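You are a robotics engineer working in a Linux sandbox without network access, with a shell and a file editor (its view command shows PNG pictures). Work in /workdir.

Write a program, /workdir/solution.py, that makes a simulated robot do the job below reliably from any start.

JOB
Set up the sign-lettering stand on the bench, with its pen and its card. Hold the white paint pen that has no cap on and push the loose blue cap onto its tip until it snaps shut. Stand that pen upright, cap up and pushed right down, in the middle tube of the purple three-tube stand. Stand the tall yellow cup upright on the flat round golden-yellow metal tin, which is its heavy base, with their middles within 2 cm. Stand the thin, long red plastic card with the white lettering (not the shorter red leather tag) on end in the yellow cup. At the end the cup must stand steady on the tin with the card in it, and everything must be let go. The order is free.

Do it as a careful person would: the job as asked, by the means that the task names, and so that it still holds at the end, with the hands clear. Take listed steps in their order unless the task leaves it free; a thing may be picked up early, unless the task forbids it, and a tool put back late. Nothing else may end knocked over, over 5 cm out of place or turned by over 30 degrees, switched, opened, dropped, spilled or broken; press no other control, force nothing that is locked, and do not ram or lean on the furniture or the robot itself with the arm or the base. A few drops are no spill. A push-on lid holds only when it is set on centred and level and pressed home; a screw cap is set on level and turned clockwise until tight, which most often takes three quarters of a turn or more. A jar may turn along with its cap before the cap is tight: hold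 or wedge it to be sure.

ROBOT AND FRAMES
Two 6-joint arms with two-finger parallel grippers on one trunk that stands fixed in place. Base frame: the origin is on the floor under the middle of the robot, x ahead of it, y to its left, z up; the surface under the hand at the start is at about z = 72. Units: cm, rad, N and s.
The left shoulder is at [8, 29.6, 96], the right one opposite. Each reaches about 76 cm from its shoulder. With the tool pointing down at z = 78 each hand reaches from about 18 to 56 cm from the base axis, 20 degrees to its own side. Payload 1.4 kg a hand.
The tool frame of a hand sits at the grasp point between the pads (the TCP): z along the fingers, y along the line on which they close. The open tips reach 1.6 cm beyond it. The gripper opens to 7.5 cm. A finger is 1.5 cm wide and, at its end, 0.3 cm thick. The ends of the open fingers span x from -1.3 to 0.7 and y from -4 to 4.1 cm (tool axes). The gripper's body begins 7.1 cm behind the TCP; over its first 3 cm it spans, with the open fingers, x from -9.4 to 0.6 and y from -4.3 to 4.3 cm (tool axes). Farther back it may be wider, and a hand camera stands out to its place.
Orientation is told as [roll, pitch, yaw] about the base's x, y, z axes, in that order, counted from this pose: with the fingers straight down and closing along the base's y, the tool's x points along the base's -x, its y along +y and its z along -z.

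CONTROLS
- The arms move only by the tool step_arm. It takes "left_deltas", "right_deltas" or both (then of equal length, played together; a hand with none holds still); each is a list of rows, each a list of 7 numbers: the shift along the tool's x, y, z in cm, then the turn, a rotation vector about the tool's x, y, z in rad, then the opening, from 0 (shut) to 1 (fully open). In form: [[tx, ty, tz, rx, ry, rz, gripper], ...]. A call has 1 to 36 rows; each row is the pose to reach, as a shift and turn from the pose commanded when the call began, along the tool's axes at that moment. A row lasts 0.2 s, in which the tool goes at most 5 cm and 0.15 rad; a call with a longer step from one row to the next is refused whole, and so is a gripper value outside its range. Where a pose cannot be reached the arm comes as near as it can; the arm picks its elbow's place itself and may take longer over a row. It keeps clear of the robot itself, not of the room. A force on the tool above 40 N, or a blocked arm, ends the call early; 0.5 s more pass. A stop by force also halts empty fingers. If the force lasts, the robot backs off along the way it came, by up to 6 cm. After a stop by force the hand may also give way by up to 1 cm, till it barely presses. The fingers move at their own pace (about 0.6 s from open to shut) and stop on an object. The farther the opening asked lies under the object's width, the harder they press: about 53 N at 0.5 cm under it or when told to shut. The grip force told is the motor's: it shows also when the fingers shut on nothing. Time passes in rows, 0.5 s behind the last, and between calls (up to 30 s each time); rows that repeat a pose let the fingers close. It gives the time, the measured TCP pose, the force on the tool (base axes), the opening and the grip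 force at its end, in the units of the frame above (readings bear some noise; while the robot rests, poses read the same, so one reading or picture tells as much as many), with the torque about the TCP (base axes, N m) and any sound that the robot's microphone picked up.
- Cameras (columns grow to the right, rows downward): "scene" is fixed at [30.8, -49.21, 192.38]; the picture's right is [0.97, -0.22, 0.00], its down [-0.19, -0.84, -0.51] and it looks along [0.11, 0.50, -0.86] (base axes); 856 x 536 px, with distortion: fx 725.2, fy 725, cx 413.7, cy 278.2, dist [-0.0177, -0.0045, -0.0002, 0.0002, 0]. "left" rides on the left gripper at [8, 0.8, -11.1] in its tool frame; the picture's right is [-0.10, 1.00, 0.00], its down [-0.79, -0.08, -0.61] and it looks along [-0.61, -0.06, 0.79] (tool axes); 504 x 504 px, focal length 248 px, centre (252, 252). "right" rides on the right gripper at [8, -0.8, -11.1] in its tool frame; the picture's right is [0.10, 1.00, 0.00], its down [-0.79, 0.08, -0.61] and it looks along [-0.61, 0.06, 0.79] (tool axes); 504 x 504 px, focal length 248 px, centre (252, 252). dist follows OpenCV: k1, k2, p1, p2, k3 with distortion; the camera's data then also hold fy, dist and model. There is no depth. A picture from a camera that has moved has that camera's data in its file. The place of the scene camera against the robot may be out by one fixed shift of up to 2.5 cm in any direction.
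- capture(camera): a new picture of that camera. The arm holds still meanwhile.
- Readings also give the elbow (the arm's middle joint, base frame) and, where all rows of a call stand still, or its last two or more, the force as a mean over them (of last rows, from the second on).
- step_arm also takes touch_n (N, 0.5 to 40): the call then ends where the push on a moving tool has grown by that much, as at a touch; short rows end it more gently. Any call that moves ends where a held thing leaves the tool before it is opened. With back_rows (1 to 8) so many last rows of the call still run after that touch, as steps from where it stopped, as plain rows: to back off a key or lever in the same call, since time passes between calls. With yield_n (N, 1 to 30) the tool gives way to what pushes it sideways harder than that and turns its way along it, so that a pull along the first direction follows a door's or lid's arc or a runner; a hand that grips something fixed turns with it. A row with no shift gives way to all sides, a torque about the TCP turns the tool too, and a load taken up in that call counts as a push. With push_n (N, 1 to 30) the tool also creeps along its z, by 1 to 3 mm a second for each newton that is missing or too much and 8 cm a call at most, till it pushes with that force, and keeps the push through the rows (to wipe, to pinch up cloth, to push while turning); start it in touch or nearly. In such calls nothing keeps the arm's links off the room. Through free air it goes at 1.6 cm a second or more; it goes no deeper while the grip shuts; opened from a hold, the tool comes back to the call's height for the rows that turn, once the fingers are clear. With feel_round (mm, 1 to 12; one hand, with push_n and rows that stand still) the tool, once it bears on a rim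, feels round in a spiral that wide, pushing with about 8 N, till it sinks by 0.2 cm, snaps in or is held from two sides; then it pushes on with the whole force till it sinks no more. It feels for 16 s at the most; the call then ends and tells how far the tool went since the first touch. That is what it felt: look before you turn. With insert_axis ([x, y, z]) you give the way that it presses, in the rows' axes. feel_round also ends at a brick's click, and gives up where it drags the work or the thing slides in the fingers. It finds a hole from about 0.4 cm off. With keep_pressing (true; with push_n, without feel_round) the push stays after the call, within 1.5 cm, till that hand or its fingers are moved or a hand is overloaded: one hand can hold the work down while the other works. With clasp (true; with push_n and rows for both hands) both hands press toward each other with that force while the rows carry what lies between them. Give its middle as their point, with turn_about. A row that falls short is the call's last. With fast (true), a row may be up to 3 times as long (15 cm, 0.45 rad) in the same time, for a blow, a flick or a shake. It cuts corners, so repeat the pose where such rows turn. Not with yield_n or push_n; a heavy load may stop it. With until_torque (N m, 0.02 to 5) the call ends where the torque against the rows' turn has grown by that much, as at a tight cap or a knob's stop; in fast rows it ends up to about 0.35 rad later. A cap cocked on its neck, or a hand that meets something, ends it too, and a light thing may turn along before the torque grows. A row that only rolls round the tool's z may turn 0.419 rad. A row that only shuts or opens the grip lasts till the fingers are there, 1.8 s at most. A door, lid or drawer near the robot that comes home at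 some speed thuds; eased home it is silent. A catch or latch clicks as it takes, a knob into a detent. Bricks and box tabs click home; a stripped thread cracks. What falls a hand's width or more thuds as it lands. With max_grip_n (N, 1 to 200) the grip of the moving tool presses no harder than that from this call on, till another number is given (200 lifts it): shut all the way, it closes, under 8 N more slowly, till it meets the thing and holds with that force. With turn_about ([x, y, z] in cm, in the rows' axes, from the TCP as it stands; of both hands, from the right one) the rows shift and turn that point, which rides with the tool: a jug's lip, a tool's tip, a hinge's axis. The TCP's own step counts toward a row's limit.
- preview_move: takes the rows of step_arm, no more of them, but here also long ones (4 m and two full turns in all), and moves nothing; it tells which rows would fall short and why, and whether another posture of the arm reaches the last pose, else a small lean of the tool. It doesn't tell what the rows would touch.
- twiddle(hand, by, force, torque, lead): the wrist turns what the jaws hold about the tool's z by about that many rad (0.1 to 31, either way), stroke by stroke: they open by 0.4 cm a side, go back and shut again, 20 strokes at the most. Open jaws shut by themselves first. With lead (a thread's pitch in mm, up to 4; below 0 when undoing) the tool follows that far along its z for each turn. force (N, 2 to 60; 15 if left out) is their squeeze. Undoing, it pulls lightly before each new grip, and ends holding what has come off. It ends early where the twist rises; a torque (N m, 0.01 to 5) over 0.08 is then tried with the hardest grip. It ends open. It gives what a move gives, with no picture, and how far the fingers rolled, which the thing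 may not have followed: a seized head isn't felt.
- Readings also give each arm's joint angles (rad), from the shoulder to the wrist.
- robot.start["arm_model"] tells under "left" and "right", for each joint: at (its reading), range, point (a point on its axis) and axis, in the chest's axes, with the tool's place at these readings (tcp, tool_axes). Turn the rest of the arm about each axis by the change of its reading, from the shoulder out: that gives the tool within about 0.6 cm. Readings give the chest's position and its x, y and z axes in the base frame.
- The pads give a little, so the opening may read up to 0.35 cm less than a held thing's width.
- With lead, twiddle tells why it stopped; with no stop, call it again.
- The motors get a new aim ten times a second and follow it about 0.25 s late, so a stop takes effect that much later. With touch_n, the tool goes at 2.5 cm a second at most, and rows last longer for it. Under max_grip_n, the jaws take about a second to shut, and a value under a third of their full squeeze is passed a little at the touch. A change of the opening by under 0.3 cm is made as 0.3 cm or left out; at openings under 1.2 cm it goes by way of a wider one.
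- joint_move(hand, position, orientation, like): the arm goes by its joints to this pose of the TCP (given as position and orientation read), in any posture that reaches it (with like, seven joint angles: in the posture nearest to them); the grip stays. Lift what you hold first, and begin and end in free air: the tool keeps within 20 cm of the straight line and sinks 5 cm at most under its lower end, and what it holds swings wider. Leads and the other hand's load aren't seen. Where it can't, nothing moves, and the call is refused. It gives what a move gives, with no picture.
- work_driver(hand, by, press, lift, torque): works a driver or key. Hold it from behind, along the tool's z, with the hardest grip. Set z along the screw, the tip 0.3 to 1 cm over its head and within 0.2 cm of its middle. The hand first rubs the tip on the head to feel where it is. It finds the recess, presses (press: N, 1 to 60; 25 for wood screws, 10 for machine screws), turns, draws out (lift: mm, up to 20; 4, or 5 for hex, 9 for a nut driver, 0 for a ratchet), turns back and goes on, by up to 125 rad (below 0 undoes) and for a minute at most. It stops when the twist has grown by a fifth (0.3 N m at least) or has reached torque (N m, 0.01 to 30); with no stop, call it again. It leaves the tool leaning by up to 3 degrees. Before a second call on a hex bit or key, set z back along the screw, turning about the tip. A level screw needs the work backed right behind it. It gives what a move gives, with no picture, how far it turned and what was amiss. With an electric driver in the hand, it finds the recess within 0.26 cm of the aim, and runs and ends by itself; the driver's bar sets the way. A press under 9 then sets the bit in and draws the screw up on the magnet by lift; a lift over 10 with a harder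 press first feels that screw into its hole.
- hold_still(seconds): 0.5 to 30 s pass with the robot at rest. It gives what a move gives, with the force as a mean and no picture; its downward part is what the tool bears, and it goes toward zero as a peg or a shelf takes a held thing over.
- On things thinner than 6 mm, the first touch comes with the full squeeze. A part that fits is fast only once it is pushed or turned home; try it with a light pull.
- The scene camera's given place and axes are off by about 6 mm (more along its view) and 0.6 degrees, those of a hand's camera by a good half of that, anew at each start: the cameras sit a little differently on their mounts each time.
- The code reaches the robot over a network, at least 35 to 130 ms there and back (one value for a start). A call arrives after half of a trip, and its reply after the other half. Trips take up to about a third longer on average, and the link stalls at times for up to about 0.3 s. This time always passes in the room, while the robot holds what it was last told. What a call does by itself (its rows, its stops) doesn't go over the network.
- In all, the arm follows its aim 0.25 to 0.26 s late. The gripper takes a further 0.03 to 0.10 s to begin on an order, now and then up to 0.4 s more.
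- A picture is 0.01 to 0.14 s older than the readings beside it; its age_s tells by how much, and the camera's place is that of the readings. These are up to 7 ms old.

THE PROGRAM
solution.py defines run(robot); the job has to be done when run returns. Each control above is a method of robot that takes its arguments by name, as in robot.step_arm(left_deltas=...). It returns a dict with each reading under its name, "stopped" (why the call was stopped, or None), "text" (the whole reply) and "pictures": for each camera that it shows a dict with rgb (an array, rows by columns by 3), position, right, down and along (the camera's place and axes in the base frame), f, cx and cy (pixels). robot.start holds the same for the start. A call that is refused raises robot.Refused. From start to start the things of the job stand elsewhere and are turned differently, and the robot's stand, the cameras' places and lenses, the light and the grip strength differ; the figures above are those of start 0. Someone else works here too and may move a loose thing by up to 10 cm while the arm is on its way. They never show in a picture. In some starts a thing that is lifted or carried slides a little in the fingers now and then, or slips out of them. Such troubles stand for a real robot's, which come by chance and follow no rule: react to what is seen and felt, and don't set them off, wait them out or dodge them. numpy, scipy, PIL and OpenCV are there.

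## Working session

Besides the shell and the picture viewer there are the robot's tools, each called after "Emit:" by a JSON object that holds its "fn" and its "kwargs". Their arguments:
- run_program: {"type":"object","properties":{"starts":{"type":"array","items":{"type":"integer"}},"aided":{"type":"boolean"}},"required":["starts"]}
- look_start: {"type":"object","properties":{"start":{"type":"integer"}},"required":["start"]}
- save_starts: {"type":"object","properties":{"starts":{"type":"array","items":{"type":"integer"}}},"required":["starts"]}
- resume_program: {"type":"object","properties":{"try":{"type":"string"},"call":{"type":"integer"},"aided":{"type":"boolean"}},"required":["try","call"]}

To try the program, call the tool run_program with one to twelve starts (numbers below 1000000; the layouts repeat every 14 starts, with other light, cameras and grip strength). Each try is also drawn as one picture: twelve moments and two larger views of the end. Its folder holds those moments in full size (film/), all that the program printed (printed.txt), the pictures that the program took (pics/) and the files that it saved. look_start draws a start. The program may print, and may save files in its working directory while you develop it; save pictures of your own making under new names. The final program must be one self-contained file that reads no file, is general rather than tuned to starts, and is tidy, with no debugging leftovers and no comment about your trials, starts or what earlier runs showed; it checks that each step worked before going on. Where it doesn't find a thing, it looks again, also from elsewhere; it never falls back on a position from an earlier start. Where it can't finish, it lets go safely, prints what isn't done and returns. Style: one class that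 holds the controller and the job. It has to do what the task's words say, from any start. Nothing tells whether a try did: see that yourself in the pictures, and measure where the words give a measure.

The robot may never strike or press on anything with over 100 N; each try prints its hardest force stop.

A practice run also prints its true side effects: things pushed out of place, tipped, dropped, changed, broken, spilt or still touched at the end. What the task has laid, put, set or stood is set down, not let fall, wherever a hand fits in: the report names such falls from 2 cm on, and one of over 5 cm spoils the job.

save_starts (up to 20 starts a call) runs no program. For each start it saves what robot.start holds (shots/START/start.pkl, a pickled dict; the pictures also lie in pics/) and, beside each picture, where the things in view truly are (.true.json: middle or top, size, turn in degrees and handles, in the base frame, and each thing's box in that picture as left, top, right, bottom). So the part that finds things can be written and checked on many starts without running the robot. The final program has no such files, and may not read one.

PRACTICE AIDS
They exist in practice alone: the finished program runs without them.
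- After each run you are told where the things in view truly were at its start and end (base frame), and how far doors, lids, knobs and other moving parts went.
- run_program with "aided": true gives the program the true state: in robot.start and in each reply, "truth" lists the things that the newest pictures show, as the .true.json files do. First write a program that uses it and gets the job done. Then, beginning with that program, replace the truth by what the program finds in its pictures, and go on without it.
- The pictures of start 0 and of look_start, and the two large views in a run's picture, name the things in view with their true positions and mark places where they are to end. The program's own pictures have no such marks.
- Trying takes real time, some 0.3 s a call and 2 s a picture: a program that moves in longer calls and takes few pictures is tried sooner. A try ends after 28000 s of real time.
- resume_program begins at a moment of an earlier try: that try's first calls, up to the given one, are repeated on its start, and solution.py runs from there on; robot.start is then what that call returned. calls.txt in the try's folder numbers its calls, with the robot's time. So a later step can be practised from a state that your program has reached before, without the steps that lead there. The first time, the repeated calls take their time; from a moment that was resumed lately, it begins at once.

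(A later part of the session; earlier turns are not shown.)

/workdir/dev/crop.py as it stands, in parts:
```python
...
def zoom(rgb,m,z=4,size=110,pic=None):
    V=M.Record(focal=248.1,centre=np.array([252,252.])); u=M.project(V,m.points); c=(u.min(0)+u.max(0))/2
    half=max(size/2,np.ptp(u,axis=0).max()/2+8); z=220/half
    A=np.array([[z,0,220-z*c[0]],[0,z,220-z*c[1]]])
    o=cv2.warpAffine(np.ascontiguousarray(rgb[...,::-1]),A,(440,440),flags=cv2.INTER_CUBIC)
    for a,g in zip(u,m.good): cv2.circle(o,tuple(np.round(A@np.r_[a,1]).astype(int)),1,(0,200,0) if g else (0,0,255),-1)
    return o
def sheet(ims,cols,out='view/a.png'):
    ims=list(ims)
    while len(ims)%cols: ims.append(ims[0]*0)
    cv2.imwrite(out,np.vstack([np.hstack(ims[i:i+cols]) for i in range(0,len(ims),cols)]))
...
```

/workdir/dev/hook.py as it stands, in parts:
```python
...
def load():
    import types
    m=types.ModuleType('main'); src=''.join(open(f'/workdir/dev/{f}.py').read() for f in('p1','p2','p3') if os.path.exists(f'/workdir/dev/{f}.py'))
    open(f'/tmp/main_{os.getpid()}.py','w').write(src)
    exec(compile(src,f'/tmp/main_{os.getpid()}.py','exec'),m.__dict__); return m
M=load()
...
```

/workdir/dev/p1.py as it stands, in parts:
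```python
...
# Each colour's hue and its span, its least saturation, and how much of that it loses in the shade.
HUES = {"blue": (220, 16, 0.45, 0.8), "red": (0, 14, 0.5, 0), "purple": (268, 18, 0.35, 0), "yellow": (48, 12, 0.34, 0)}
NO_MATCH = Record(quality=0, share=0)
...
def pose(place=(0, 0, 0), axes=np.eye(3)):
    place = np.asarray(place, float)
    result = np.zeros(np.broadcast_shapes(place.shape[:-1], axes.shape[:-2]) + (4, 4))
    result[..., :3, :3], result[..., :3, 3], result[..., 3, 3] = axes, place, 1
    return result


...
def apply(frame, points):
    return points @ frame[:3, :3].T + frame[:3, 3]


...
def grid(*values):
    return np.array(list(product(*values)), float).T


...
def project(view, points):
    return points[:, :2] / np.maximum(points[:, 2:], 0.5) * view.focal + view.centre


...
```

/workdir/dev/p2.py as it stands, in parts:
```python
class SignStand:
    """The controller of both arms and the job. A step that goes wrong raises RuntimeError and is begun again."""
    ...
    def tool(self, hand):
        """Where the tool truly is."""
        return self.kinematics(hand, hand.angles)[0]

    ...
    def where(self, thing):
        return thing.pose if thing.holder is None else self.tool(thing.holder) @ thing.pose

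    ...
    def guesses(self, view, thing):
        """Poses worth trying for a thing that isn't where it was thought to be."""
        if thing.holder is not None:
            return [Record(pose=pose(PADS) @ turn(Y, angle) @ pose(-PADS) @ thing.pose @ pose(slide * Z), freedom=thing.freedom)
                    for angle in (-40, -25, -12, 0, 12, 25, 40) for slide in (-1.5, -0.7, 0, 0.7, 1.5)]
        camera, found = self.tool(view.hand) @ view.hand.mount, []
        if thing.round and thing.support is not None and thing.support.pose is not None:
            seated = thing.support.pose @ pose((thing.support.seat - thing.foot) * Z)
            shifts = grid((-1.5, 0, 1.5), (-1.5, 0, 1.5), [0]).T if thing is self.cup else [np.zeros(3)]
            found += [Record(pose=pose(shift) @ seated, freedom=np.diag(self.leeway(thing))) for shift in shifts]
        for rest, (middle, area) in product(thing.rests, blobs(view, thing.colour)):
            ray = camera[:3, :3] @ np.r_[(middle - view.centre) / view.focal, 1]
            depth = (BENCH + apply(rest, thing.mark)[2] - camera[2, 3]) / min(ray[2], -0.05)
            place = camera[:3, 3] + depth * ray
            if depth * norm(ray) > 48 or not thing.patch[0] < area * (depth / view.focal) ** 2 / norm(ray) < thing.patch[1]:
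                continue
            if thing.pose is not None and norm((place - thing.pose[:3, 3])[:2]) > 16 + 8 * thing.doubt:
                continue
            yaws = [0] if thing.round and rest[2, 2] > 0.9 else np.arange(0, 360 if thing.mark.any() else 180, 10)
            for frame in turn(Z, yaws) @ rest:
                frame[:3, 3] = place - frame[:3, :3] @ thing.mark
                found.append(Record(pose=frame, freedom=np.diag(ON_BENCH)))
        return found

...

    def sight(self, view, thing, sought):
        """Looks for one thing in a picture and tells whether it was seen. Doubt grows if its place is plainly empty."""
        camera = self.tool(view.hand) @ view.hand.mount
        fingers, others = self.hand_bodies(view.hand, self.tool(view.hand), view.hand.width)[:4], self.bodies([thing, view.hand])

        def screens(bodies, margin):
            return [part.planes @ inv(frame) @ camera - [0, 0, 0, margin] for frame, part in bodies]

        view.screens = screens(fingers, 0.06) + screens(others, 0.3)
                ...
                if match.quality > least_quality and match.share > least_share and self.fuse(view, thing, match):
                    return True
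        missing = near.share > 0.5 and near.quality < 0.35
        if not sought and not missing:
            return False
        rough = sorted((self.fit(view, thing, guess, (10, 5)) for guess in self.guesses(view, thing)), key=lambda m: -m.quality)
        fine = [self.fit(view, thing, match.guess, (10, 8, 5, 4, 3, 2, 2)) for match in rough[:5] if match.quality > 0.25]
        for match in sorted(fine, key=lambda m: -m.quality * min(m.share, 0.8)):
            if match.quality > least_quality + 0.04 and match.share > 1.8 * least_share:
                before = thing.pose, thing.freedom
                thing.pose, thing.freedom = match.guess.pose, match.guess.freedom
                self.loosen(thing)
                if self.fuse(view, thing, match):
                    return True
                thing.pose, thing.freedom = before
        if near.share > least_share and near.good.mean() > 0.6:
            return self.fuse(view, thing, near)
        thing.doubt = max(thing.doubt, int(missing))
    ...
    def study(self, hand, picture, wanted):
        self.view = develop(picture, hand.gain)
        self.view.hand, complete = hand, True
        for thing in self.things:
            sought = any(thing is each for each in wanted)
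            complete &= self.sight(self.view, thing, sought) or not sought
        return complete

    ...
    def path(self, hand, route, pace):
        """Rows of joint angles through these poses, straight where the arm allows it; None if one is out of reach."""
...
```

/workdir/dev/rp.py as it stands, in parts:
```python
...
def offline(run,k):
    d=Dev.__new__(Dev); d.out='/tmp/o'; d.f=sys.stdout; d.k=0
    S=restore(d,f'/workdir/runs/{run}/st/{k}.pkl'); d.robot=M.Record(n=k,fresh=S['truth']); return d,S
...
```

View /workdir/view/a.png

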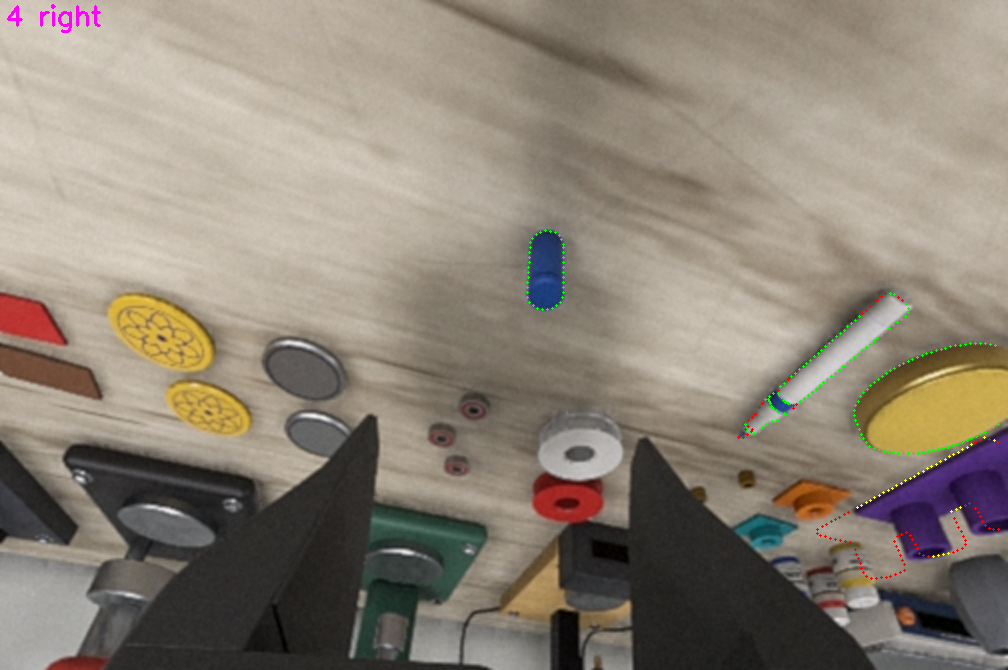

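```bash
cd /workdir; export OMP_NUM_THREADS=1 OPENBLAS_NUM_THREADS=1; python3 dev/rp.py 012_start1 210,215,217,219 cup,tin | cut -c1-330; python3 - <<'EOF'
import sys;sys.path.insert(0,'/workdir/dev')
from rp import *
d,S=offline('012_start1',215); print(d.cup.pose,d.cup.freedom.diagonal(),np.sqrt(d.cov.diagonal()[d.cup.span]))
EOF
```

```text
[210] look r ['card'] True 0.1s stand q1.00 s0.6 m2[ 0.18 -0.02 0.03] | tin q0.86 s0.6 m6[ 0.21 -0.05 0.03] | cup? q0.77 s0.6 m-1 | card q1.00 s0.7 m9[ 0.22 -0.09 0.18] | pen? q0.73 s0.7 m-1
[215] look l ['cup'] True 0.2s stand q1.00 s0.7 m5[ 0.16 -0.02 0.02] | tin? q0.53 s0.6 m-1 | cup q0.80 s0.6 m30[ 1.32 -0.56 -1.97] | pen? q0.73 s0.6 m-1
[217] look l ['cup'] False 0.2s stand q1.00 s0.9 m4[ 0.17 -0.02 0.03] | tin? q0.60 s0.7 m-1 | cup? q0.71 s0.6 m-1 | pen? q0.77 s0.7 m-1
[219] look l ['cup'] False 0.3s stand q1.00 s0.4 m2[ 0.17 -0.02 0.03] | tin? q0.61 s0.6 m-1 | cup? q0.45 s0.6 m-1 | card q1.00 s0.3 m3[ 0.27 -0.08 -0.01] | pen? q0.77 s0.7 m-1
[[ 0.67  0.74  0.   46.58]
 [-0.74  0.67  0.   -1.92]
 [ 0.   -0.    1.   78.49]
 [ 0.    0.    0.    1.  ]] [1.   1.   0.1  0.01 0.01 0.  ] [0.31 0.3  0.08 0.01 0.01 0.  ]
```

View /workdir/view/a.png

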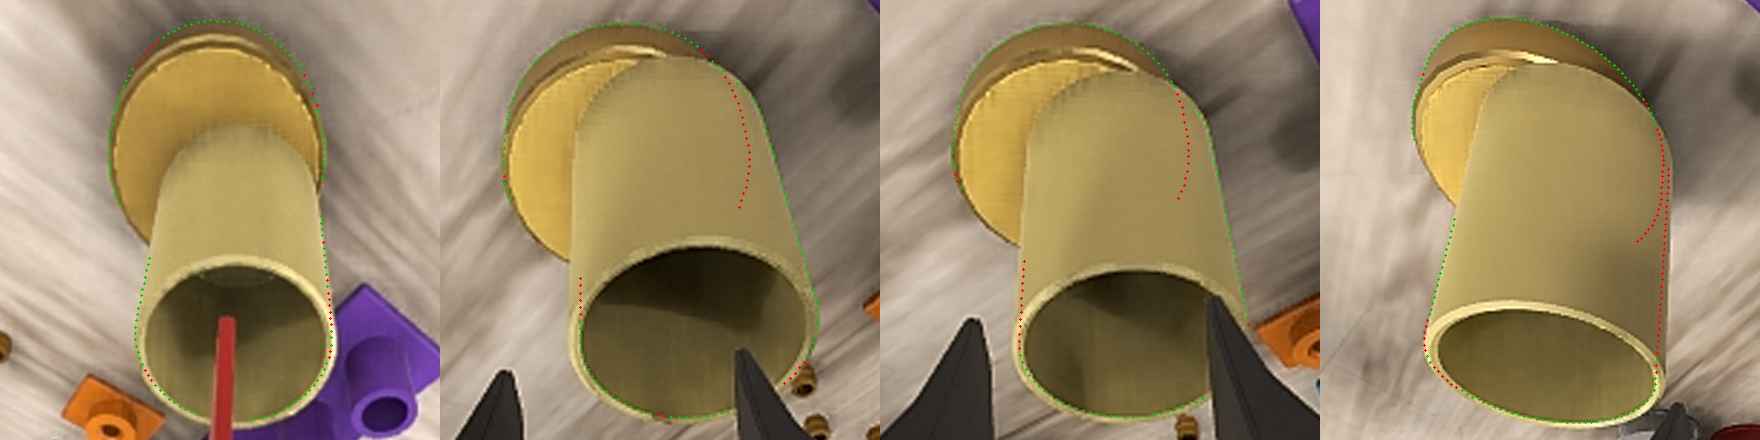

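```bash
cd /workdir; export OMP_NUM_THREADS=1 OPENBLAS_NUM_THREADS=1; python3 - <<'EOF' | cut -c1-250
import sys;sys.path.insert(0,'/workdir/dev')
from rp import *
ims=[]
for k in (210,215,217,219):
    d,S=offline('012_start1',k); d.cup.pose[:3,3]=[47.5,-0.4,78.5]
    d.study(getattr(d,S['hand']),S['picture'],[d.cup]); m=d.best['cup'][0]
    ims.append(zoom(S['picture']['rgb'],m))
    l=(d.view.like['yellow']*255).astype(np.uint8); ims.append(zoom(np.dstack([l,l,l]),m))
sheet(ims[::2]+ims[1::2],4)
EOF
```

```text
[210] look r ['cup'] True 0.1s stand q1.00 s0.6 m2[ 0.17 -0.02 0.03] | tin q0.86 s0.7 m6[ 0.2 -0.05 0.03] | cup q0.75 s0.6 m1[ 0.22 -0.03 -0.03] | card q1.00 s0.7 m9[ 0.21 -0.07 0.19] | pen? q0.73 s0.7 m-1
[215] look l ['cup'] True 0.1s stand q1.00 s0.7 m5[ 0.16 -0.02 0.03] | tin q0.96 s0.5 m4[ 0.19 -0.05 0.03] | cup q0.81 s0.6 m20[ 0.27 -0.03 -0.07] | pen? q0.74 s0.6 m-1
[217] look l ['cup'] True 0.1s stand q1.00 s0.9 m4[ 0.22 -0.06 0.03] | tin q0.94 s0.6 m2[ 0.2 -0.07 0.03] | cup q0.78 s0.6 m12[ 0.13 0.03 -0. ] | pen? q0.77 s0.8 m-1
[219] look l ['cup'] True 0.1s stand q1.00 s0.4 m2[ 0.2 -0.05 0.03] | tin q0.98 s0.5 m4[ 0.19 -0.05 0.04] | cup q0.80 s0.6 m12[ 0.21 0.01 -0.07] | card q1.00 s0.3 m4[ 0.14 -0.13 0.07] | pen? q0.77 s0.7 m-1
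```

View /workdir/view/a.png

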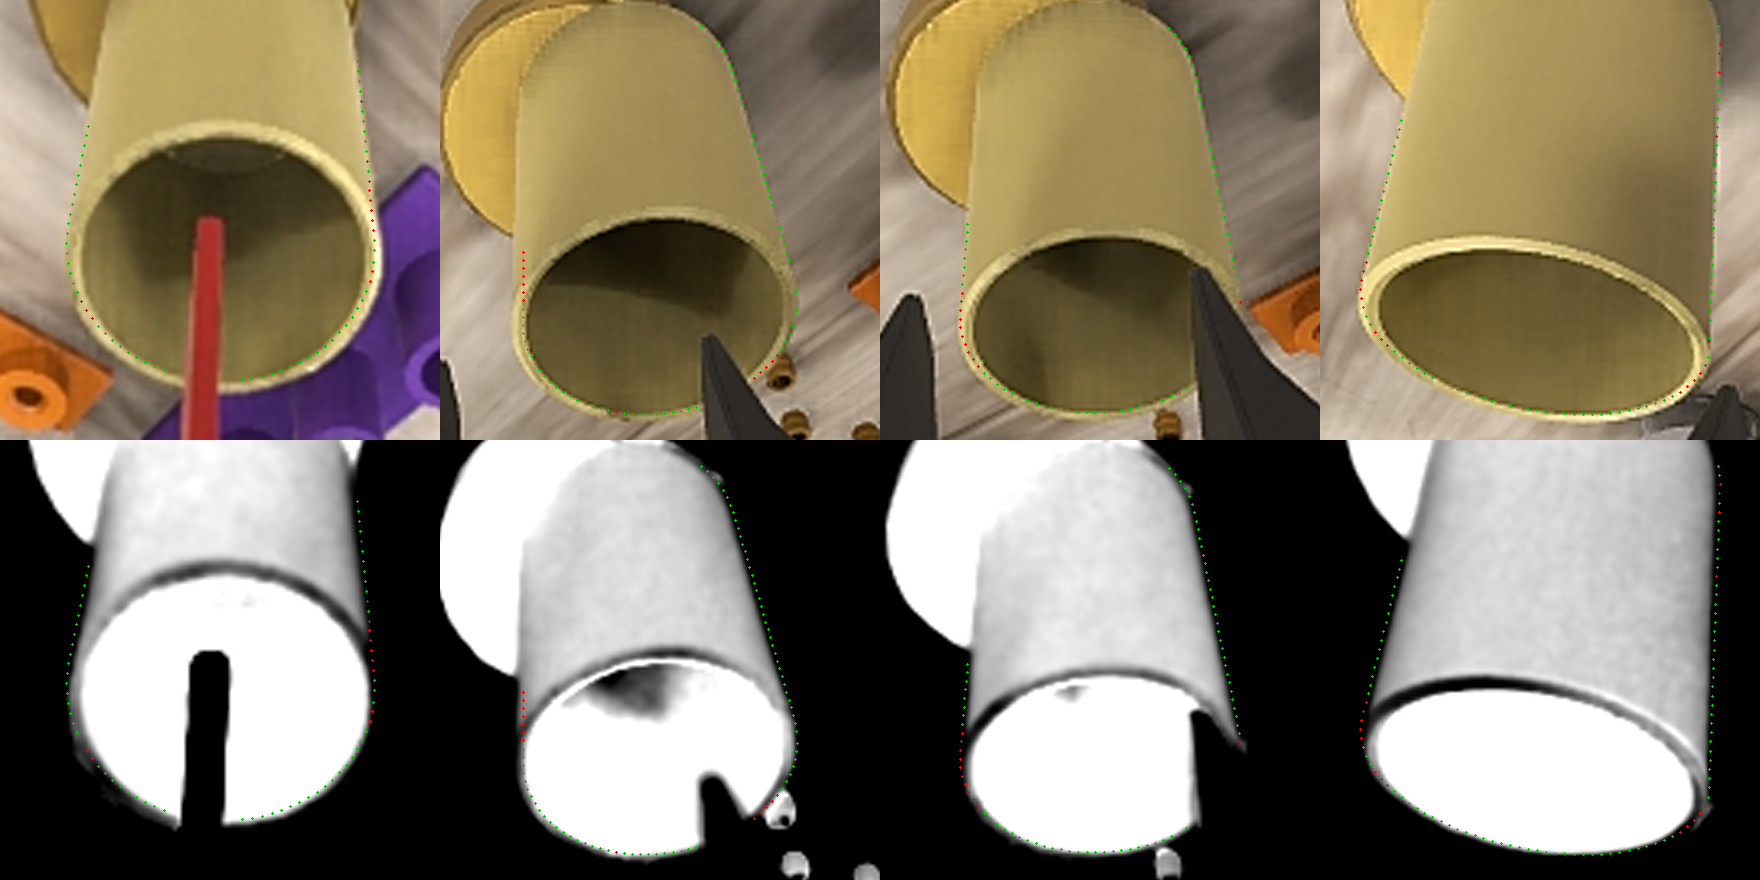

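```bash
cd /workdir; export OMP_NUM_THREADS=1 OPENBLAS_NUM_THREADS=1; cat > /tmp/col.py <<'EOF'
import sys;sys.path.insert(0,'/workdir/dev')
from rp import *
np.set_printoptions(precision=2,suppress=True,linewidth=200)
class R: Refused=Exception
for k in range(20):
    r=R(); r.start=pickle.load(open(f'/workdir/shots/{k}/start.pkl','rb')); d=M.SignStand(r)
    for h in d.hands:
        pic=r.start['pictures'][h.name]; d.study(h,pic,()); 
        rgb=cv2.GaussianBlur(pic['rgb'].astype(np.float32)*h.gain,(0,0),1); hsv=cv2.cvtColor(rgb,cv2.COLOR_RGB2HSV)
        cam=M.inv(d.tool(h)@h.mount); s=''
        y=(rgb[...,1]-rgb[...,2]-0.8*(rgb[...,0]-rgb[...,1]))/(hsv[...,2]+5)
        def stat(m): return f"h{np.median(hsv[...,0][m]):.0f} s{np.percentile(hsv[...,1][m],[5,50,95])} y{np.percentile(y[m],[5,50,95])}"
        gx,gy=M.grid(np.arange(36,50,0.3),np.arange(-40,45,0.3)); P=M.apply(cam,np.c_[gx,gy,72+0*gx]); u=M.project(d.view,P).round().astype(int); ok=(u.min(1)>0)&(u[:,0]<503)&(u[:,1]<260)
        m=np.zeros((504,504),bool); m[u[ok,1],u[ok,0]]=1; m&=(hsv[...,1]<0.33)&(hsv[...,2]>60)
        s+='wood '+stat(m)
        if h is d.left and d.cup.pose is not None:
            m=np.zeros((504,504),np.uint8); cv2.fillConvexPoly(m,cv2.convexHull(M.project(d.view,M.apply(cam@d.cup.pose,d.cup.parts[0].corners)).astype(np.int32)),1); m=cv2.erode(m,np.ones((3,3)))>0; m[300:]=0; m&=hsv[...,1]>0.2
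            if m.sum()>20: s+=' | cup '+stat(m)
        print(k,h.name[0],s)
EOF
python3 /tmp/col.py
```

```text
0 l wood h42 s[0.06 0.09 0.17] y[0.03 0.04 0.07]
0 r wood h47 s[0.05 0.09 0.14] y[0.03 0.05 0.06]
1 l wood h49 s[0.04 0.08 0.15] y[0.04 0.05 0.07]
1 r wood h47 s[0.06 0.1  0.14] y[0.05 0.06 0.07]
2 l wood h45 s[0.05 0.1  0.16] y[0.03 0.05 0.06]
2 r wood h46 s[0.07 0.11 0.16] y[0.05 0.06 0.07]
3 l wood h43 s[0.06 0.11 0.17] y[0.03 0.05 0.07]
3 r wood h44 s[0.08 0.11 0.15] y[0.04 0.05 0.07]
4 l wood h44 s[0.07 0.11 0.16] y[0.03 0.05 0.07] | cup h51 s[0.3  0.41 0.53] y[0.19 0.28 0.36]
4 r wood h46 s[0.04 0.08 0.12] y[0.02 0.04 0.06]
5 l wood h45 s[0.07 0.1  0.17] y[0.04 0.06 0.08] | cup h47 s[0.3  0.51 0.58] y[0.13 0.29 0.36]
5 r wood h46 s[0.07 0.09 0.13] y[0.05 0.05 0.06]
6 l wood h52 s[0.05 0.08 0.16] y[0.03 0.05 0.07]
6 r wood h50 s[0.04 0.08 0.13] y[0.04 0.05 0.06]
7 l wood h47 s[0.05 0.09 0.16] y[0.04 0.05 0.08]
7 r wood h46 s[0.03 0.08 0.15] y[0.01 0.04 0.06]
8 l wood h43 s[0.06 0.1  0.17] y[0.03 0.05 0.07]
8 r wood h49 s[0.04 0.07 0.14] y[0.03 0.05 0.06]
9 l wood h41 s[0.07 0.11 0.17] y[0.03 0.05 0.06]
9 r wood h48 s[0.06 0.1  0.14] y[0.05 0.06 0.07]
10 l wood h51 s[0.04 0.08 0.16] y[0.03 0.06 0.07]
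10 r wood h51 s[0.04 0.07 0.13] y[0.03 0.05 0.06]
11 l wood h48 s[0.05 0.08 0.15] y[0.02 0.05 0.07]
11 r wood h46 s[0.05 0.09 0.14] y[0.02 0.05 0.06]
12 l wood h44 s[0.06 0.1  0.18] y[0.03 0.05 0.07] | cup h50 s[0.32 0.43 0.51] y[0.21 0.28 0.36]
12 r wood h52 s[0.05 0.09 0.14] y[0.05 0.06 0.07]
13 l wood h47 s[0.06 0.09 0.17] y[0.04 0.05 0.08] | cup h51 s[0.28 0.4  0.54] y[0.19 0.29 0.35]
13 r wood h42 s[0.07 0.1  0.14] y[0.03 0.04 0.06]
14 l wood h42 s[0.07 0.1  0.17] y[0.03 0.05 0.06] | cup h50 s[0.3  0.42 0.47] y[0.19 0.27 0.33]
14 r wood h43 s[0.08 0.1  0.14] y[0.04 0.05 0.06]
15 l wood h47 s[0.03 0.07 0.14] y[0.02 0.04 0.06] | cup h51 s[0.27 0.41 0.63] y[0.17 0.29 0.4 ]
15 r wood h50 s[0.05 0.09 0.14] y[0.05 0.06 0.08]
16 l wood h45 s[0.04 0.08 0.18] y[0.02 0.04 0.07] | cup h52 s[0.31 0.41 0.45] y[0.23 0.3  0.33]
16 r wood h52 s[0.04 0.07 0.14] y[0.03 0.05 0.07]
17 l wood h50 s[0.04 0.09 0.16] y[0.04 0.06 0.08] | cup h51 s[0.29 0.41 0.62] y[0.21 0.28 0.36]
17 r wood h61 s[0.04 0.07 0.12] y[0.05 0.06 0.07]
18 l wood h45 s[0.06 0.09 0.15] y[0.01 0.05 0.07] | cup h52 s[0.28 0.4  0.5 ] y[0.2  0.29 0.35]
18 r wood h43 s[0.05 0.09 0.15] y[0.01 0.04 0.06]
19 l wood h47 s[0.04 0.07 0.15] y[0.03 0.04 0.07]
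19 r wood h46 s[0.07 0.09 0.14] y[0.04 0.05 0.06]
```

```bash
cd /workdir; export OMP_NUM_THREADS=1 OPENBLAS_NUM_THREADS=1; cat > dev/cmp.py <<'EOF'
"compare variants on near fits from the true (offset corrected) poses"
import sys,glob,io;sys.path.insert(0,'/workdir/dev')
from rp import *
cv2.imwrite=lambda *a:None
np.set_printoptions(precision=2,suppress=True,linewidth=200)
def one(a):
    f,code,names=a; exec(code)
    run,k=f.split('/')[-3],int(f.split('/')[-1][:-4]); d,S=offline(run,k); d.f=io.StringIO()
    if run.startswith('012') and k>195: d.cup.pose[:3,3]=[47.5,-0.4,78.5]
    d.study(getattr(d,S['hand']),S['picture'],[getattr(d,n) for n in S['wanted']]); out={}
    for n in names:
        m=d.best.get(n,(None,))[0]; t=getattr(d,n)
        if m is not None and t.pose is not None and m.share>0.3:
            key=n+('_held' if t.holder else '_up' if d.where(t)[2,3]>77.5 and n=='cup' else '')
            out[key]=(m.quality,np.sqrt(np.mean(np.minimum(np.abs(m.offsets),2)**2)),np.median(m.offsets),getattr(m,'misfit',np.nan))
    return out
if __name__=='__main__':
    from multiprocessing import Pool
    fs=[f for a in sys.argv[1].split(',') for r in sorted(glob.glob(f'/workdir/runs/{a}*')) for f in glob.glob(r+'/st/*.pkl') if int(f.split('/')[-1][:-4])<(60 if r[-10:] in('013_start0','013_start1','013_start3') else 999)]
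    for code in sys.argv[3:]:
        with Pool(2) as P: R=P.map(one,[(f,code,sys.argv[2].split(',')) for f in fs])
        print(code)
        for key in sorted({k for r in R for k in r}):
            A=np.array([r[key] for r in R if key in r]); print('  ',key,len(A),'q',np.percentile(A[:,0],[5,25,50]),'rms',A[:,1].mean().round(2),'bias',A[:,2].mean().round(2),'misfit',np.nanpercentile(A[:,3],[50,90]))
EOF
python3 dev/cmp.py 004,010,012,013 cup,tin "pass" "M.HUES['yellow']=(48,12,0.29,0)" "M.HUES['yellow']=(48,12,0.25,0)" "M.HUES['yellow']=(49,12,0.25,-0.2)" "M.HUES['yellow']=(50,14,0.22,0)"
```

```text
pass
   cup 34 q [0.83 0.88 0.94] rms 0.39 bias 0.02 misfit [1.85 5.98]
   cup_held 15 q [0.87 0.89 0.9 ] rms 0.32 bias -0.02 misfit [ 0.2  23.22]
   cup_up 19 q [0.76 0.81 0.88] rms 0.48 bias -0.01 misfit [ 4.91 18.36]
   tin 99 q [0.88 0.95 0.97] rms 0.36 bias 0.0 misfit [1.24 4.57]
M.HUES['yellow']=(48,12,0.29,0)
   cup 35 q [0.9  0.93 0.96] rms 0.36 bias 0.02 misfit [1.69 6.26]
   cup_held 15 q [0.92 0.95 0.97] rms 0.32 bias -0.01 misfit [ 0.2  23.01]
   cup_up 18 q [0.86 0.9  0.94] rms 0.41 bias 0.01 misfit [ 2.64 24.84]
   tin 99 q [0.88 0.96 0.97] rms 0.35 bias 0.0 misfit [1.26 4.58]
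M.HUES['yellow']=(48,12,0.25,0)
   cup 35 q [0.9  0.95 0.98] rms 0.33 bias 0.01 misfit [1.49 5.93]
   cup_held 15 q [0.92 0.96 0.97] rms 0.33 bias -0.01 misfit [ 0.27 23.07]
   cup_up 18 q [0.88 0.91 0.93] rms 0.41 bias 0.0 misfit [ 3.04 12.36]
   tin 99 q [0.9  0.97 0.98] rms 0.34 bias 0.0 misfit [1.26 4.68]
M.HUES['yellow']=(49,12,0.25,-0.2)
   cup 35 q [0.9  0.95 0.98] rms 0.33 bias 0.01 misfit [1.33 5.9 ]
   cup_held 15 q [0.93 0.95 0.97] rms 0.32 bias -0.01 misfit [ 0.28 22.97]
   cup_up 18 q [0.89 0.91 0.94] rms 0.41 bias 0.0 misfit [ 2.78 12.82]
   tin 99 q [0.9  0.96 0.98] rms 0.34 bias 0.0 misfit [1.25 4.56]
M.HUES['yellow']=(50,14,0.22,0)
   cup 35 q [0.9  0.95 0.98] rms 0.33 bias 0.01 misfit [1.5  5.87]
   cup_held 15 q [0.94 0.96 0.97] rms 0.34 bias -0.01 misfit [ 0.32 22.7 ]
   cup_up 18 q [0.86 0.92 0.96] rms 0.39 bias 0.0 misfit [1.94 8.11]
   tin 99 q [0.9  0.96 0.97] rms 0.33 bias 0.0 misfit [1.29 4.72]
```

```bash
cd /workdir; export OMP_NUM_THREADS=1 OPENBLAS_NUM_THREADS=1; python3 - <<'EOF'
p=open('dev/p1.py').read()
p=p.replace('"yellow": (48, 12, 0.34, 0)','"yellow": (48, 12, 0.25, 0)')
open('dev/p1.py','w').write(p)
p=open('dev/p2.py').read()
p=p.replace('''            if thing.pose is not None and norm((place - thing.pose[:3, 3])[:2]) > 16 + 8 * thing.doubt:
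                continue
''','''            if thing.pose is not None and norm((place - thing.pose[:3, 3])[:2]) > 16 + 8 * thing.doubt:
                continue
            if found and thing is self.cup and norm((place - self.tin.pose[:3, 3])[:2]) < 4:
                continue
''').replace('''            if found and thing is self.cup and norm((place - self.tin.pose[:3, 3])[:2]) < 4:
                continue
''','')
p=p.replace('''            if match.quality > least_quality + 0.04 and match.share > 1.8 * least_share:
''','''            if match.quality > least_quality + 0.04 and match.share > 1.8 * least_share and self.possible(thing, camera @ match.frame):
''')
p=p.replace('''    def sight(self, view, thing, sought):''','''    def possible(self, thing, frame):
        """Whether a thing can be at this pose without reaching into the tin."""
        if thing is self.tin or thing.holder is not None or self.tin.pose is None:
            return True
        points = apply(inv(self.tin.pose) @ frame, np.vstack([part.cover for part in thing.parts]))
        return not ((norm(points[:, :2], axis=1) < 3) & (points[:, 2] < 0)).any()

    def sight(self, view, thing, sought):''')
open('dev/p2.py','w').write(p)
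EOF
LIM=240 python3 dev/reg.py 012 013_start2;  LIM=50 python3 dev/reg.py 013
```

```text
013_start2 65 r cap UNSEEN q0.00
83 looks
013_start0 4 r stand DOUBT
67 looks
```

Emit:
{"fn": "run_program", "kwargs": {"starts": [0,1,3,4,5,6,7,8], "aided": true}}

```text
start 0: the program ran to its end; ended at 430 s after 291 calls; force stops 0; side effects: wax tin was pushed out of place; picture: runs/014_start0/film.png
truly, at the start (base frame, cm): paint pen middle [50.1, -4.9, 72.8], turned 91.0 degrees; paint pen stand middle well top [54.0, 15.0, 72.8], turned 0.0 degrees; pen cup middle [52.8, 40.6, 76.5], turned -63.0 degrees; wax tin middle [48.9, 4.0, 73.0], turned 24.0 degrees; colour swatch middle [48.7, 32.1, 72.2], turned -156.0 degrees; paint pen cap middle [48.0, -23.0, 74.0], turned 0.0 degrees; paint pen stand middle [54.0, 15.0, 74.4], turned 0.0 degrees; badge front middle [61.2, -43.5, 72.3], turned -88.0 degrees; badge back middle [61.2, -35.0, 72.3], turned -88.0 degrees; printed vase middle [65.1, 32.1, 76.5], turned 20.0 degrees; paint pot cap middle [67.5, 17.5, 77.2], turned -92.0 degrees; printed mount middle [61.0, 6.5, 72.9], turned -88.0 degrees; ball bearing middle [60.5, -23.5, 72.3], turned -92.0 degrees; leather key tag middle [63.0, -53.0, 72.2], turned -88.0 degrees; paint pot middle [67.5, 17.5, 74.7], turned -92.0 degrees
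truly, at the end (base frame, cm): paint pen middle [54.3, 14.8, 78.9], turned 112.0 degrees; paint pen stand middle well top [54.0, 15.0, 72.8], turned 0.0 degrees; pen cup middle [59.7, 0.0, 78.5], turned -106.0 degrees; wax tin middle [59.4, 0.3, 73.0], turned 27.0 degrees; colour swatch middle [42.2, -7.0, 73.5], turned 75.0 degrees; pen tub top [59.7, 0.0, 74.4], turned -106.0 degrees; paint pen cap middle [54.3, 14.8, 84.3], turned -35.0 degrees; paint pen stand middle [54.0, 15.0, 74.4], turned 0.0 degrees; ball bearing middle [60.5, -23.5, 72.3], turned -92.0 degrees; badge back middle [61.2, -35.0, 72.3], turned -88.0 degrees; idler wheel middle [61.2, -15.0, 72.9], turned -88.0 degrees; printed vase middle [65.1, 32.1, 76.5], turned 20.0 degrees; ball bearing middle [64.5, -25.0, 72.3], turned -88.0 degrees; paint pot cap middle [67.5, 17.5, 77.2], turned -92.0 degrees; badge front middle [61.2, -43.5, 72.3], turned -88.0 degrees; paint pot middle [67.5, 17.5, 74.7], turned -92.0 degrees
truly, parts that move: bench scale tare button slides from 0 (shut) to 3 (open) mm: -0 at the start, -0 to -0 on the way, -0 at the end; insert press power switch turns from 0 (shut) to 24 (open) degrees: -0 at the start, -0 to -0 on the way, -0 at the end; bench scale power switch turns from 0 (shut) to 24 (open) degrees: -0 at the start, -0 to -0 on the way, -0 at the end
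stand_cup: the tin isn't where it was
stand_cup: the cup can't be brought to the tin in this grip
stand_card: the card can't be brought to the cup in this grip
stand_card: the card is not to be found
Not done: the card is not in the cup

start 1: the program ran to its end; ended at 288 s after 178 calls; force stops 0; side effects: none; picture: runs/014_start1/film.png
truly, at the start (base frame, cm): paint pen middle [50.1, -9.9, 72.8], turned 91.0 degrees; paint pen stand middle well top [54.0, 10.0, 72.8], turned 0.0 degrees; pen cup middle [50.1, 33.3, 76.5], turned -119.0 degrees; wax tin middle [46.6, -2.0, 73.0], turned -165.0 degrees; colour swatch middle [51.8, 23.4, 72.2], turned -94.0 degrees; pen tub top [50.1, 33.3, 72.4], turned -119.0 degrees; wheeled stand middle [10.5, 299.0, 33.7], turned 0.0 degrees; paint pen cap middle [48.0, -28.0, 74.0], turned 0.0 degrees; badge front middle [61.2, -48.5, 72.3], turned -88.0 degrees; paint pen stand middle [54.0, 10.0, 74.4], turned 0.0 degrees; badge back middle [61.2, -40.0, 72.3], turned -88.0 degrees; leather key tag middle [63.0, -58.0, 72.2], turned -88.0 degrees; ball bearing middle [60.5, -28.5, 72.3], turned -92.0 degrees; printed vase middle [65.1, 27.1, 76.5], turned 20.0 degrees; badge front middle [68.0, -47.0, 72.3], turned -95.0 degrees; game turret middle [54.0, 50.0, 74.8], turned -95.0 degrees
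truly, at the end (base frame, cm): paint pen middle [54.3, 9.8, 78.9], turned 94.0 degrees; paint pen stand middle well top [54.0, 10.0, 72.8], turned 0.0 degrees; pen cup middle [38.5, -3.0, 78.5], turned -177.0 degrees; wax tin middle [38.4, -2.9, 73.0], turned -169.0 degrees; colour swatch middle [38.8, -2.8, 78.1], turned -4.0 degrees; pen tub top [38.5, -3.0, 74.4], turned -177.0 degrees; wheeled stand middle [10.5, 299.0, 33.7], turned 0.0 degrees; paint pen cap middle [54.3, 9.8, 84.3], turned 30.0 degrees; paint pen stand middle [54.0, 10.0, 74.4], turned 0.0 degrees; ball bearing middle [60.5, -28.5, 72.3], turned -92.0 degrees; idler wheel middle [61.2, -20.0, 72.9], turned -88.0 degrees; printed vase middle [65.1, 27.1, 76.5], turned 20.0 degrees; game turret middle [54.0, 50.0, 74.8], turned -95.0 degrees; badge back middle [61.2, -40.0, 72.3], turned -88.0 degrees; ball bearing middle [64.5, -30.0, 72.3], turned -88.0 degrees; printed vase middle [65.2, 38.0, 76.5], turned 0.0 degrees
truly, parts that move: bench scale tare button slides from 0 (shut) to 3 (open) mm: -0 at the start, -0 to -0 on the way, -0 at the end; insert press power switch turns from 0 (shut) to 24 (open) degrees: -0 at the start, -0 to -0 on the way, -0 at the end
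The sign-lettering stand is set up.

start 3: the program ran to its end; ended at 321 s after 211 calls; force stops 0; side effects: none; picture: runs/014_start3/film.png
truly, at the start (base frame, cm): paint pen middle [50.1, -14.9, 72.8], turned 91.0 degrees; paint pen stand middle well top [54.0, 5.0, 72.8], turned 0.0 degrees; pen cup middle [46.4, 26.4, 76.5], turned 45.0 degrees; wax tin middle [47.6, -7.4, 73.0], turned -102.0 degrees; colour swatch middle [37.1, 28.0, 72.2], turned -87.0 degrees; wheeled stand middle [10.5, 294.0, 33.7], turned 0.0 degrees; paint pen stand middle [54.0, 5.0, 74.4], turned 0.0 degrees; paint pen cap middle [48.0, -33.0, 74.0], turned 0.0 degrees; printed vase middle [65.1, 22.1, 76.5], turned 20.0 degrees; badge front middle [61.2, -53.5, 72.3], turned -88.0 degrees; paint pot cap middle [67.5, 7.5, 77.2], turned -92.0 degrees; badge back middle [61.2, -45.0, 72.3], turned -88.0 degrees; printed mount middle [61.0, -3.5, 72.9], turned -88.0 degrees; paint pot middle [67.5, 7.5, 74.7], turned -92.0 degrees; printed vase middle [65.2, 33.0, 76.5], turned 0.0 degrees; game turret middle [54.0, 45.0, 74.8], turned -95.0 degrees
truly, at the end (base frame, cm): paint pen middle [54.3, 4.8, 78.9], turned 159.0 degrees; paint pen stand middle well top [54.0, 5.0, 72.8], turned 0.0 degrees; pen cup middle [47.6, -7.4, 78.5], turned 11.0 degrees; wax tin middle [47.6, -7.4, 73.0], turned -102.0 degrees; colour swatch middle [47.6, -7.5, 78.1], turned 127.0 degrees; pen tub top [47.6, -7.4, 74.4], turned 11.0 degrees; wheeled stand middle [10.5, 294.0, 33.7], turned 0.0 degrees; paint pen cap middle [54.3, 4.8, 84.3], turned 45.0 degrees; game turret middle [54.0, 45.0, 74.8], turned -95.0 degrees; idler wheel middle [61.2, -25.0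, 72.9], turned -88.0 degrees; game turret middle [48.0, 51.0, 74.8], turned -88.0 degrees; ball bearing middle [60.5, -33.5, 72.3], turned -92.0 degrees; paint pen stand middle [54.0, 5.0, 74.4], turned 0.0 degrees; printed vase middle [65.1, 22.1, 76.5], turned 20.0 degrees; printed vase middle [65.2, 33.0, 76.5], turned 0.0 degrees; brass insert middle [60.5, -10.5, 72.6], turned -92.0 degrees
truly, parts that move: insert press power switch turns from 0 (shut) to 24 (open) degrees: -0 at the start, -0 to -0 on the way, -0 at the end; bench scale tare button slides from 0 (shut) to 3 (open) mm: -0 at the start, -0 to -0 on the way, -0 at the end
The sign-lettering stand is set up.

start 4: the program ran to its end; ended at 291 s after 189 calls; force stops 0; side effects: none; picture: runs/014_start4/film.png
truly, at the start (base frame, cm): paint pen middle [45.1, -14.9, 72.8], turned 91.0 degrees; paint pen stand middle well top [49.0, 5.0, 72.8], turned 0.0 degrees; pen cup middle [44.7, 31.1, 76.5], turned 170.0 degrees; wax tin middle [39.8, -5.8, 73.0], turned 32.0 degrees; colour swatch middle [50.9, 15.9, 72.2], turned -42.0 degrees; pen tub top [44.7, 31.1, 72.4], turned 170.0 degrees; paint pen cap middle [43.0, -33.0, 74.0], turned 0.0 degrees; brass insert middle [55.5, -10.5, 72.6], turned -92.0 degrees; idler wheel middle [56.2, -25.0, 72.9], turned -88.0 degrees; printed mount middle [56.0, -3.5, 72.9], turned -88.0 degrees; brass insert middle [59.0, -12.5, 72.6], turned -88.0 degrees; paint pen stand middle [49.0, 5.0, 74.4], turned 0.0 degrees; brass insert middle [62.5, -11.0, 72.6], turned -95.0 degrees; ball bearing middle [55.5, -33.5, 72.3], turned -92.0 degrees; idler wheel middle [63.0, -23.0, 72.9], turned -95.0 degrees; printed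 mount middle [62.0, -3.0, 72.9], turned -95.0 degrees
truly, at the end (base frame, cm): paint pen middle [49.3, 4.8, 78.9], turned 93.0 degrees; paint pen stand middle well top [49.0, 5.0, 72.8], turned 0.0 degrees; pen cup middle [39.7, -5.7, 78.5], turned 119.0 degrees; wax tin middle [39.8, -5.8, 73.0], turned 32.0 degrees; colour swatch middle [40.0, -5.6, 78.1], turned -45.0 degrees; pen tub top [39.7, -5.7, 74.4], turned 119.0 degrees; paint pen cap middle [49.3, 4.8, 84.3], turned 39.0 degrees; idler wheel middle [56.2, -25.0, 72.9], turned -88.0 degrees; game turret middle [49.0, 45.0, 74.8], turned -95.0 degrees; ball bearing middle [55.5, -33.5, 72.3], turned -92.0 degrees; printed vase middle [60.1, 22.1, 76.5], turned 20.0 degrees; game turret middle [43.0, 51.0, 74.8], turned -88.0 degrees; printed vase middle [60.2, 33.0, 76.5], turned 0.0 degrees; paint pen stand middle [49.0, 5.0, 74.4], turned 0.0 degrees; brass insert middle [55.5, -10.5, 72.6], turned -92.0 degrees; ball bearing middle [59.5, -35.0, 72.3], turned -88.0 degrees
truly, parts that move: bench scale power switch turns from 0 (shut) to 24 (open) degrees: -0 at the start, -0 to -0 on the way, -0 at the end; insert press power switch turns from 0 (shut) to 24 (open) degrees: -0 at the start, -0 to -0 on the way, -0 at the end; bench scale tare button slides from 0 (shut) to 3 (open) mm: -0 at the start, -0 to -0 on the way, -0 at the end
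The sign-lettering stand is set up.

start 5: the program ran to its end; ended at 364 s after 236 calls; force stops 0; side effects: none; picture: runs/014_start5/film.png
truly, at the start (base frame, cm): paint pen middle [50.1, -9.9, 72.8], turned 91.0 degrees; paint pen stand middle well top [54.0, 10.0, 72.8], turned 0.0 degrees; pen cup middle [53.1, 32.0, 76.5], turned -138.0 degrees; wax tin middle [49.8, -1.3, 73.0], turned 98.0 degrees; colour swatch middle [37.4, 13.6, 72.2], turned -18.0 degrees; pen tub top [53.1, 32.0, 72.4], turned -138.0 degrees; paint pen cap middle [48.0, -28.0, 74.0], turned 0.0 degrees; paint pen stand middle [54.0, 10.0, 74.4], turned 0.0 degrees; badge back middle [61.2, -40.0, 72.3], turned -88.0 degrees; badge front middle [61.2, -48.5, 72.3], turned -88.0 degrees; ball bearing middle [60.5, -28.5, 72.3], turned -92.0 degrees
truly, at the end (base frame, cm): paint pen middle [54.2, 9.7, 78.9], turned 98.0 degrees; paint pen stand middle well top [54.0, 10.0, 72.8], turned 0.0 degrees; pen cup middle [44.0, -3.2, 78.5], turned 178.0 degrees; wax tin middle [43.9, -3.0, 73.0], turned 96.0 degrees; colour swatch middle [44.1, -3.3, 78.1], turned 125.0 degrees; pen tub top [44.0, -3.2, 74.4], turned 178.0 degrees; paint pen cap middle [54.2, 9.7, 84.3], turned 54.0 degrees; paint pen stand middle [54.0, 10.0, 74.4], turned 0.0 degrees; ball bearing middle [60.5, -28.5, 72.3], turned -92.0 degrees; idler wheel middle [61.2, -20.0, 72.9], turned -88.0 degrees; printed vase middle [65.1, 27.1, 76.5], turned 20.0 degrees; game turret middle [54.0, 50.0, 74.8], turned -95.0 degrees; badge back middle [61.2, -40.0, 72.3], turned -88.0 degrees; ball bearing middle [64.5, -30.0, 72.3], turned -88.0 degrees; printed vase middle [65.2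, 38.0, 76.5], turned 0.0 degrees; game turret middle [48.0, 56.0, 74.8], turned -88.0 degrees
truly, parts that move: bench scale tare button slides from 0 (shut) to 3 (open) mm: -0 at the start, -0 to -0 on the way, -0 at the end; insert press power switch turns from 0 (shut) to 24 (open) degrees: -0 at the start, -0 to -0 on the way, -0 at the end; bench scale power switch turns from 0 (shut) to 24 (open) degrees: -0 at the start, -0 to -0 on the way, -0 at the end
survey: the tin is not to be found
The sign-lettering stand is set up.

start 6: the program ran to its end; ended at 344 s after 215 calls; force stops 0; side effects: none; picture: runs/014_start6/film.png
truly, at the start (base frame, cm): paint pen middle [55.1, -4.9, 72.8], turned 91.0 degrees; paint pen stand middle well top [59.0, 15.0, 72.8], turned 0.0 degrees; pen cup middle [58.6, 28.3, 76.5], turned -162.0 degrees; wax tin middle [53.0, 4.6, 73.0], turned -16.0 degrees; colour swatch middle [45.5, 21.5, 72.2], turned -70.0 degrees; pen tub top [58.6, 28.3, 72.4], turned -162.0 degrees; wheeled stand middle [15.5, 304.0, 33.7], turned 0.0 degrees; paint pen stand middle [59.0, 15.0, 74.4], turned 0.0 degrees; paint pen cap middle [53.0, -23.0, 74.0], turned 0.0 degrees; printed mount middle [66.0, 6.5, 72.9], turned -88.0 degrees; paint pot cap middle [72.5, 17.5, 77.2], turned -92.0 degrees; printed vase middle [70.1, 32.1, 76.5], turned 20.0 degrees; paint pot middle [72.5, 17.5, 74.7], turned -92.0 degrees; badge front middle [66.2, -43.5, 72.3], turned -88.0 degrees; badge back middle [66.2, -35.0, 72.3], turned -88.0 degrees; printed mount middle [72.0, 7.0, 72.9], turned -95.0 degrees
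truly, at the end (base frame, cm): paint pen middle [59.3, 14.9, 78.9], turned 110.0 degrees; paint pen stand middle well top [59.0, 15.0, 72.8], turned 0.0 degrees; pen cup middle [53.1, 4.5, 78.5], turned 167.0 degrees; wax tin middle [53.0, 4.6, 73.0], turned -16.0 degrees; colour swatch middle [53.1, 4.5, 78.1], turned 55.0 degrees; pen tub top [53.1, 4.5, 74.4], turned 167.0 degrees; wheeled stand middle [15.5, 304.0, 33.7], turned 0.0 degrees; paint pen cap middle [59.3, 14.9, 84.3], turned -19.0 degrees; paint pen stand middle [59.0, 15.0, 74.4], turned 0.0 degrees; ball bearing middle [65.5, -23.5, 72.3], turned -92.0 degrees; idler wheel middle [66.2, -15.0, 72.9], turned -88.0 degrees; badge back middle [66.2, -35.0, 72.3], turned -88.0 degrees; printed vase middle [70.1, 32.1, 76.5], turned 20.0 degrees; ball bearing middle [69.5, -25.0, 72.3], turned -88.0 degrees; game turret middle [59.0, 55.0, 74.8], turned -95.0 degrees; paint pot cap middle [72.5, 17.5, 77.2], turned -92.0 degrees
truly, parts that move: bench scale tare button slides from 0 (shut) to 3 (open) mm: -0 at the start, -0 to -0 on the way, -0 at the end; insert press power switch turns from 0 (shut) to 24 (open) degrees: -0 at the start, -0 to -0 on the way, -0 at the end
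The sign-lettering stand is set up.

start 7: the program ran to its end; ended at 282 s after 183 calls; force stops 0; side effects: none; picture: runs/014_start7/film.png
truly, at the start (base frame, cm): paint pen middle [55.1, -9.9, 72.8], turned 91.0 degrees; paint pen stand middle well top [59.0, 10.0, 72.8], turned 0.0 degrees; pen cup middle [60.0, 28.0, 76.5], turned 74.0 degrees; wax tin middle [48.8, -1.7, 73.0], turned 16.0 degrees; colour swatch middle [56.9, 19.0, 72.2], turned 158.0 degrees; pen tub top [60.0, 28.0, 72.4], turned 74.0 degrees; paint pen cap middle [53.0, -28.0, 74.0], turned 0.0 degrees; paint pen stand middle [59.0, 10.0, 74.4], turned 0.0 degrees
truly, at the end (base frame, cm): paint pen middle [59.3, 9.9, 78.9], turned 100.0 degrees; paint pen stand middle well top [59.0, 10.0, 72.8], turned 0.0 degrees; pen cup middle [49.1, -1.6, 78.5], turned 35.0 degrees; wax tin middle [48.8, -1.7, 73.0], turned 16.0 degrees; colour swatch middle [49.4, -1.5, 78.1], turned 134.0 degrees; pen tub top [49.1, -1.6, 74.4], turned 35.0 degrees; paint pen cap middle [59.3, 9.9, 84.3], turned 85.0 degrees; paint pen stand middle [59.0, 10.0, 74.4], turned 0.0 degrees; ball bearing middle [65.5, -28.5, 72.3], turned -92.0 degrees; idler wheel middle [66.2, -20.0, 72.9], turned -88.0 degrees; game turret middle [59.0, 50.0, 74.8], turned -95.0 degrees; game turret middle [53.0, 56.0, 74.8], turned -88.0 degrees; printed vase middle [70.1, 27.1, 76.5], turned 20.0 degrees; badge back middle [66.2, -40.0, 72.3], turned -88.0 degrees; ball bearing middle [69.5, -30.0, 72.3], turned -88.0 degrees; printed vase middle [70.2, 38.0, 76.5], turned 0.0 degrees
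truly, parts that move: bench scale tare button slides from 0 (shut) to 3 (open) mm: -0 at the start, -0 to -0 on the way, -0 at the end; bench scale power switch turns from 0 (shut) to 24 (open) degrees: -0 at the start, -0 to -0 on the way, -0 at the end; insert press power switch turns from 0 (shut) to 24 (open) degrees: -0 at the start, -0 to -0 on the way, -0 at the end
The sign-lettering stand is set up.

start 8: the program ran to its end; ended at 283 s after 195 calls; force stops 0; side effects: none; picture: runs/014_start8/film.png
truly, at the start (base frame, cm): paint pen middle [50.1, -9.9, 72.8], turned 91.0 degrees; paint pen stand middle well top [54.0, 10.0, 72.8], turned 0.0 degrees; pen cup middle [53.3, 34.9, 76.5], turned -71.0 degrees; wax tin middle [50.1, -0.8, 73.0], turned 130.0 degrees; colour swatch middle [40.8, 9.9, 72.2], turned 166.0 degrees; pen tub top [53.3, 34.9, 72.4], turned -71.0 degrees; wheeled stand middle [10.5, 299.0, 33.7], turned 0.0 degrees; paint pen cap middle [48.0, -28.0, 74.0], turned 0.0 degrees; paint pen stand middle [54.0, 10.0, 74.4], turned 0.0 degrees; brass insert middle [60.5, -5.5, 72.6], turned -92.0 degrees; idler wheel middle [61.2, -20.0, 72.9], turned -88.0 degrees; printed mount middle [61.0, 1.5, 72.9], turned -88.0 degrees; brass insert middle [64.0, -7.5, 72.6], turned -88.0 degrees; printed vase middle [65.1, 27.1, 76.5], turned 20.0 degrees; ball bearing middle [60.5, -28.5, 72.3], turned -92.0 degrees; paint pot cap middle [67.5, 12.5, 77.2], turned -92.0 degrees
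truly, at the end (base frame, cm): paint pen middle [54.3, 9.8, 78.9], turned 104.0 degrees; paint pen stand middle well top [54.0, 10.0, 72.8], turned 0.0 degrees; pen cup middle [43.9, -3.1, 78.5], turned -118.0 degrees; wax tin middle [43.8, -3.1, 73.0], turned 121.0 degrees; colour swatch middle [44.1, -3.0, 78.1], turned -120.0 degrees; pen tub top [43.9, -3.1, 74.4], turned -118.0 degrees; wheeled stand middle [10.5, 299.0, 33.7], turned 0.0 degrees; paint pen cap middle [54.3, 9.8, 84.3], turned 66.0 degrees; paint pen stand middle [54.0, 10.0, 74.4], turned 0.0 degrees; ball bearing middle [60.5, -28.5, 72.3], turned -92.0 degrees; idler wheel middle [61.2, -20.0, 72.9], turned -88.0 degrees; printed vase middle [65.1, 27.1, 76.5], turned 20.0 degrees; game turret middle [54.0, 50.0, 74.8], turned -95.0 degrees; badge back middle [61.2, -40.0, 72.3], turned -88.0 degrees; printed vase middle [65.2, 38.0, 76.5], turned 0.0 degrees; game turret middle [48.0, 56.0, 74.8], turned -88.0 degrees
truly, parts that move: bench scale tare button slides from 0 (shut) to 3 (open) mm: -0 at the start, -0 to -0 on the way, -0 at the end; bench scale power switch turns from 0 (shut) to 24 (open) degrees: -0 at the start, -0 to -0 on the way, -0 at the end; insert press power switch turns from 0 (shut) to 24 (open) degrees: -0 at the start, -0 to -0 on the way, -0 at the end
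The sign-lettering stand is set up.
```

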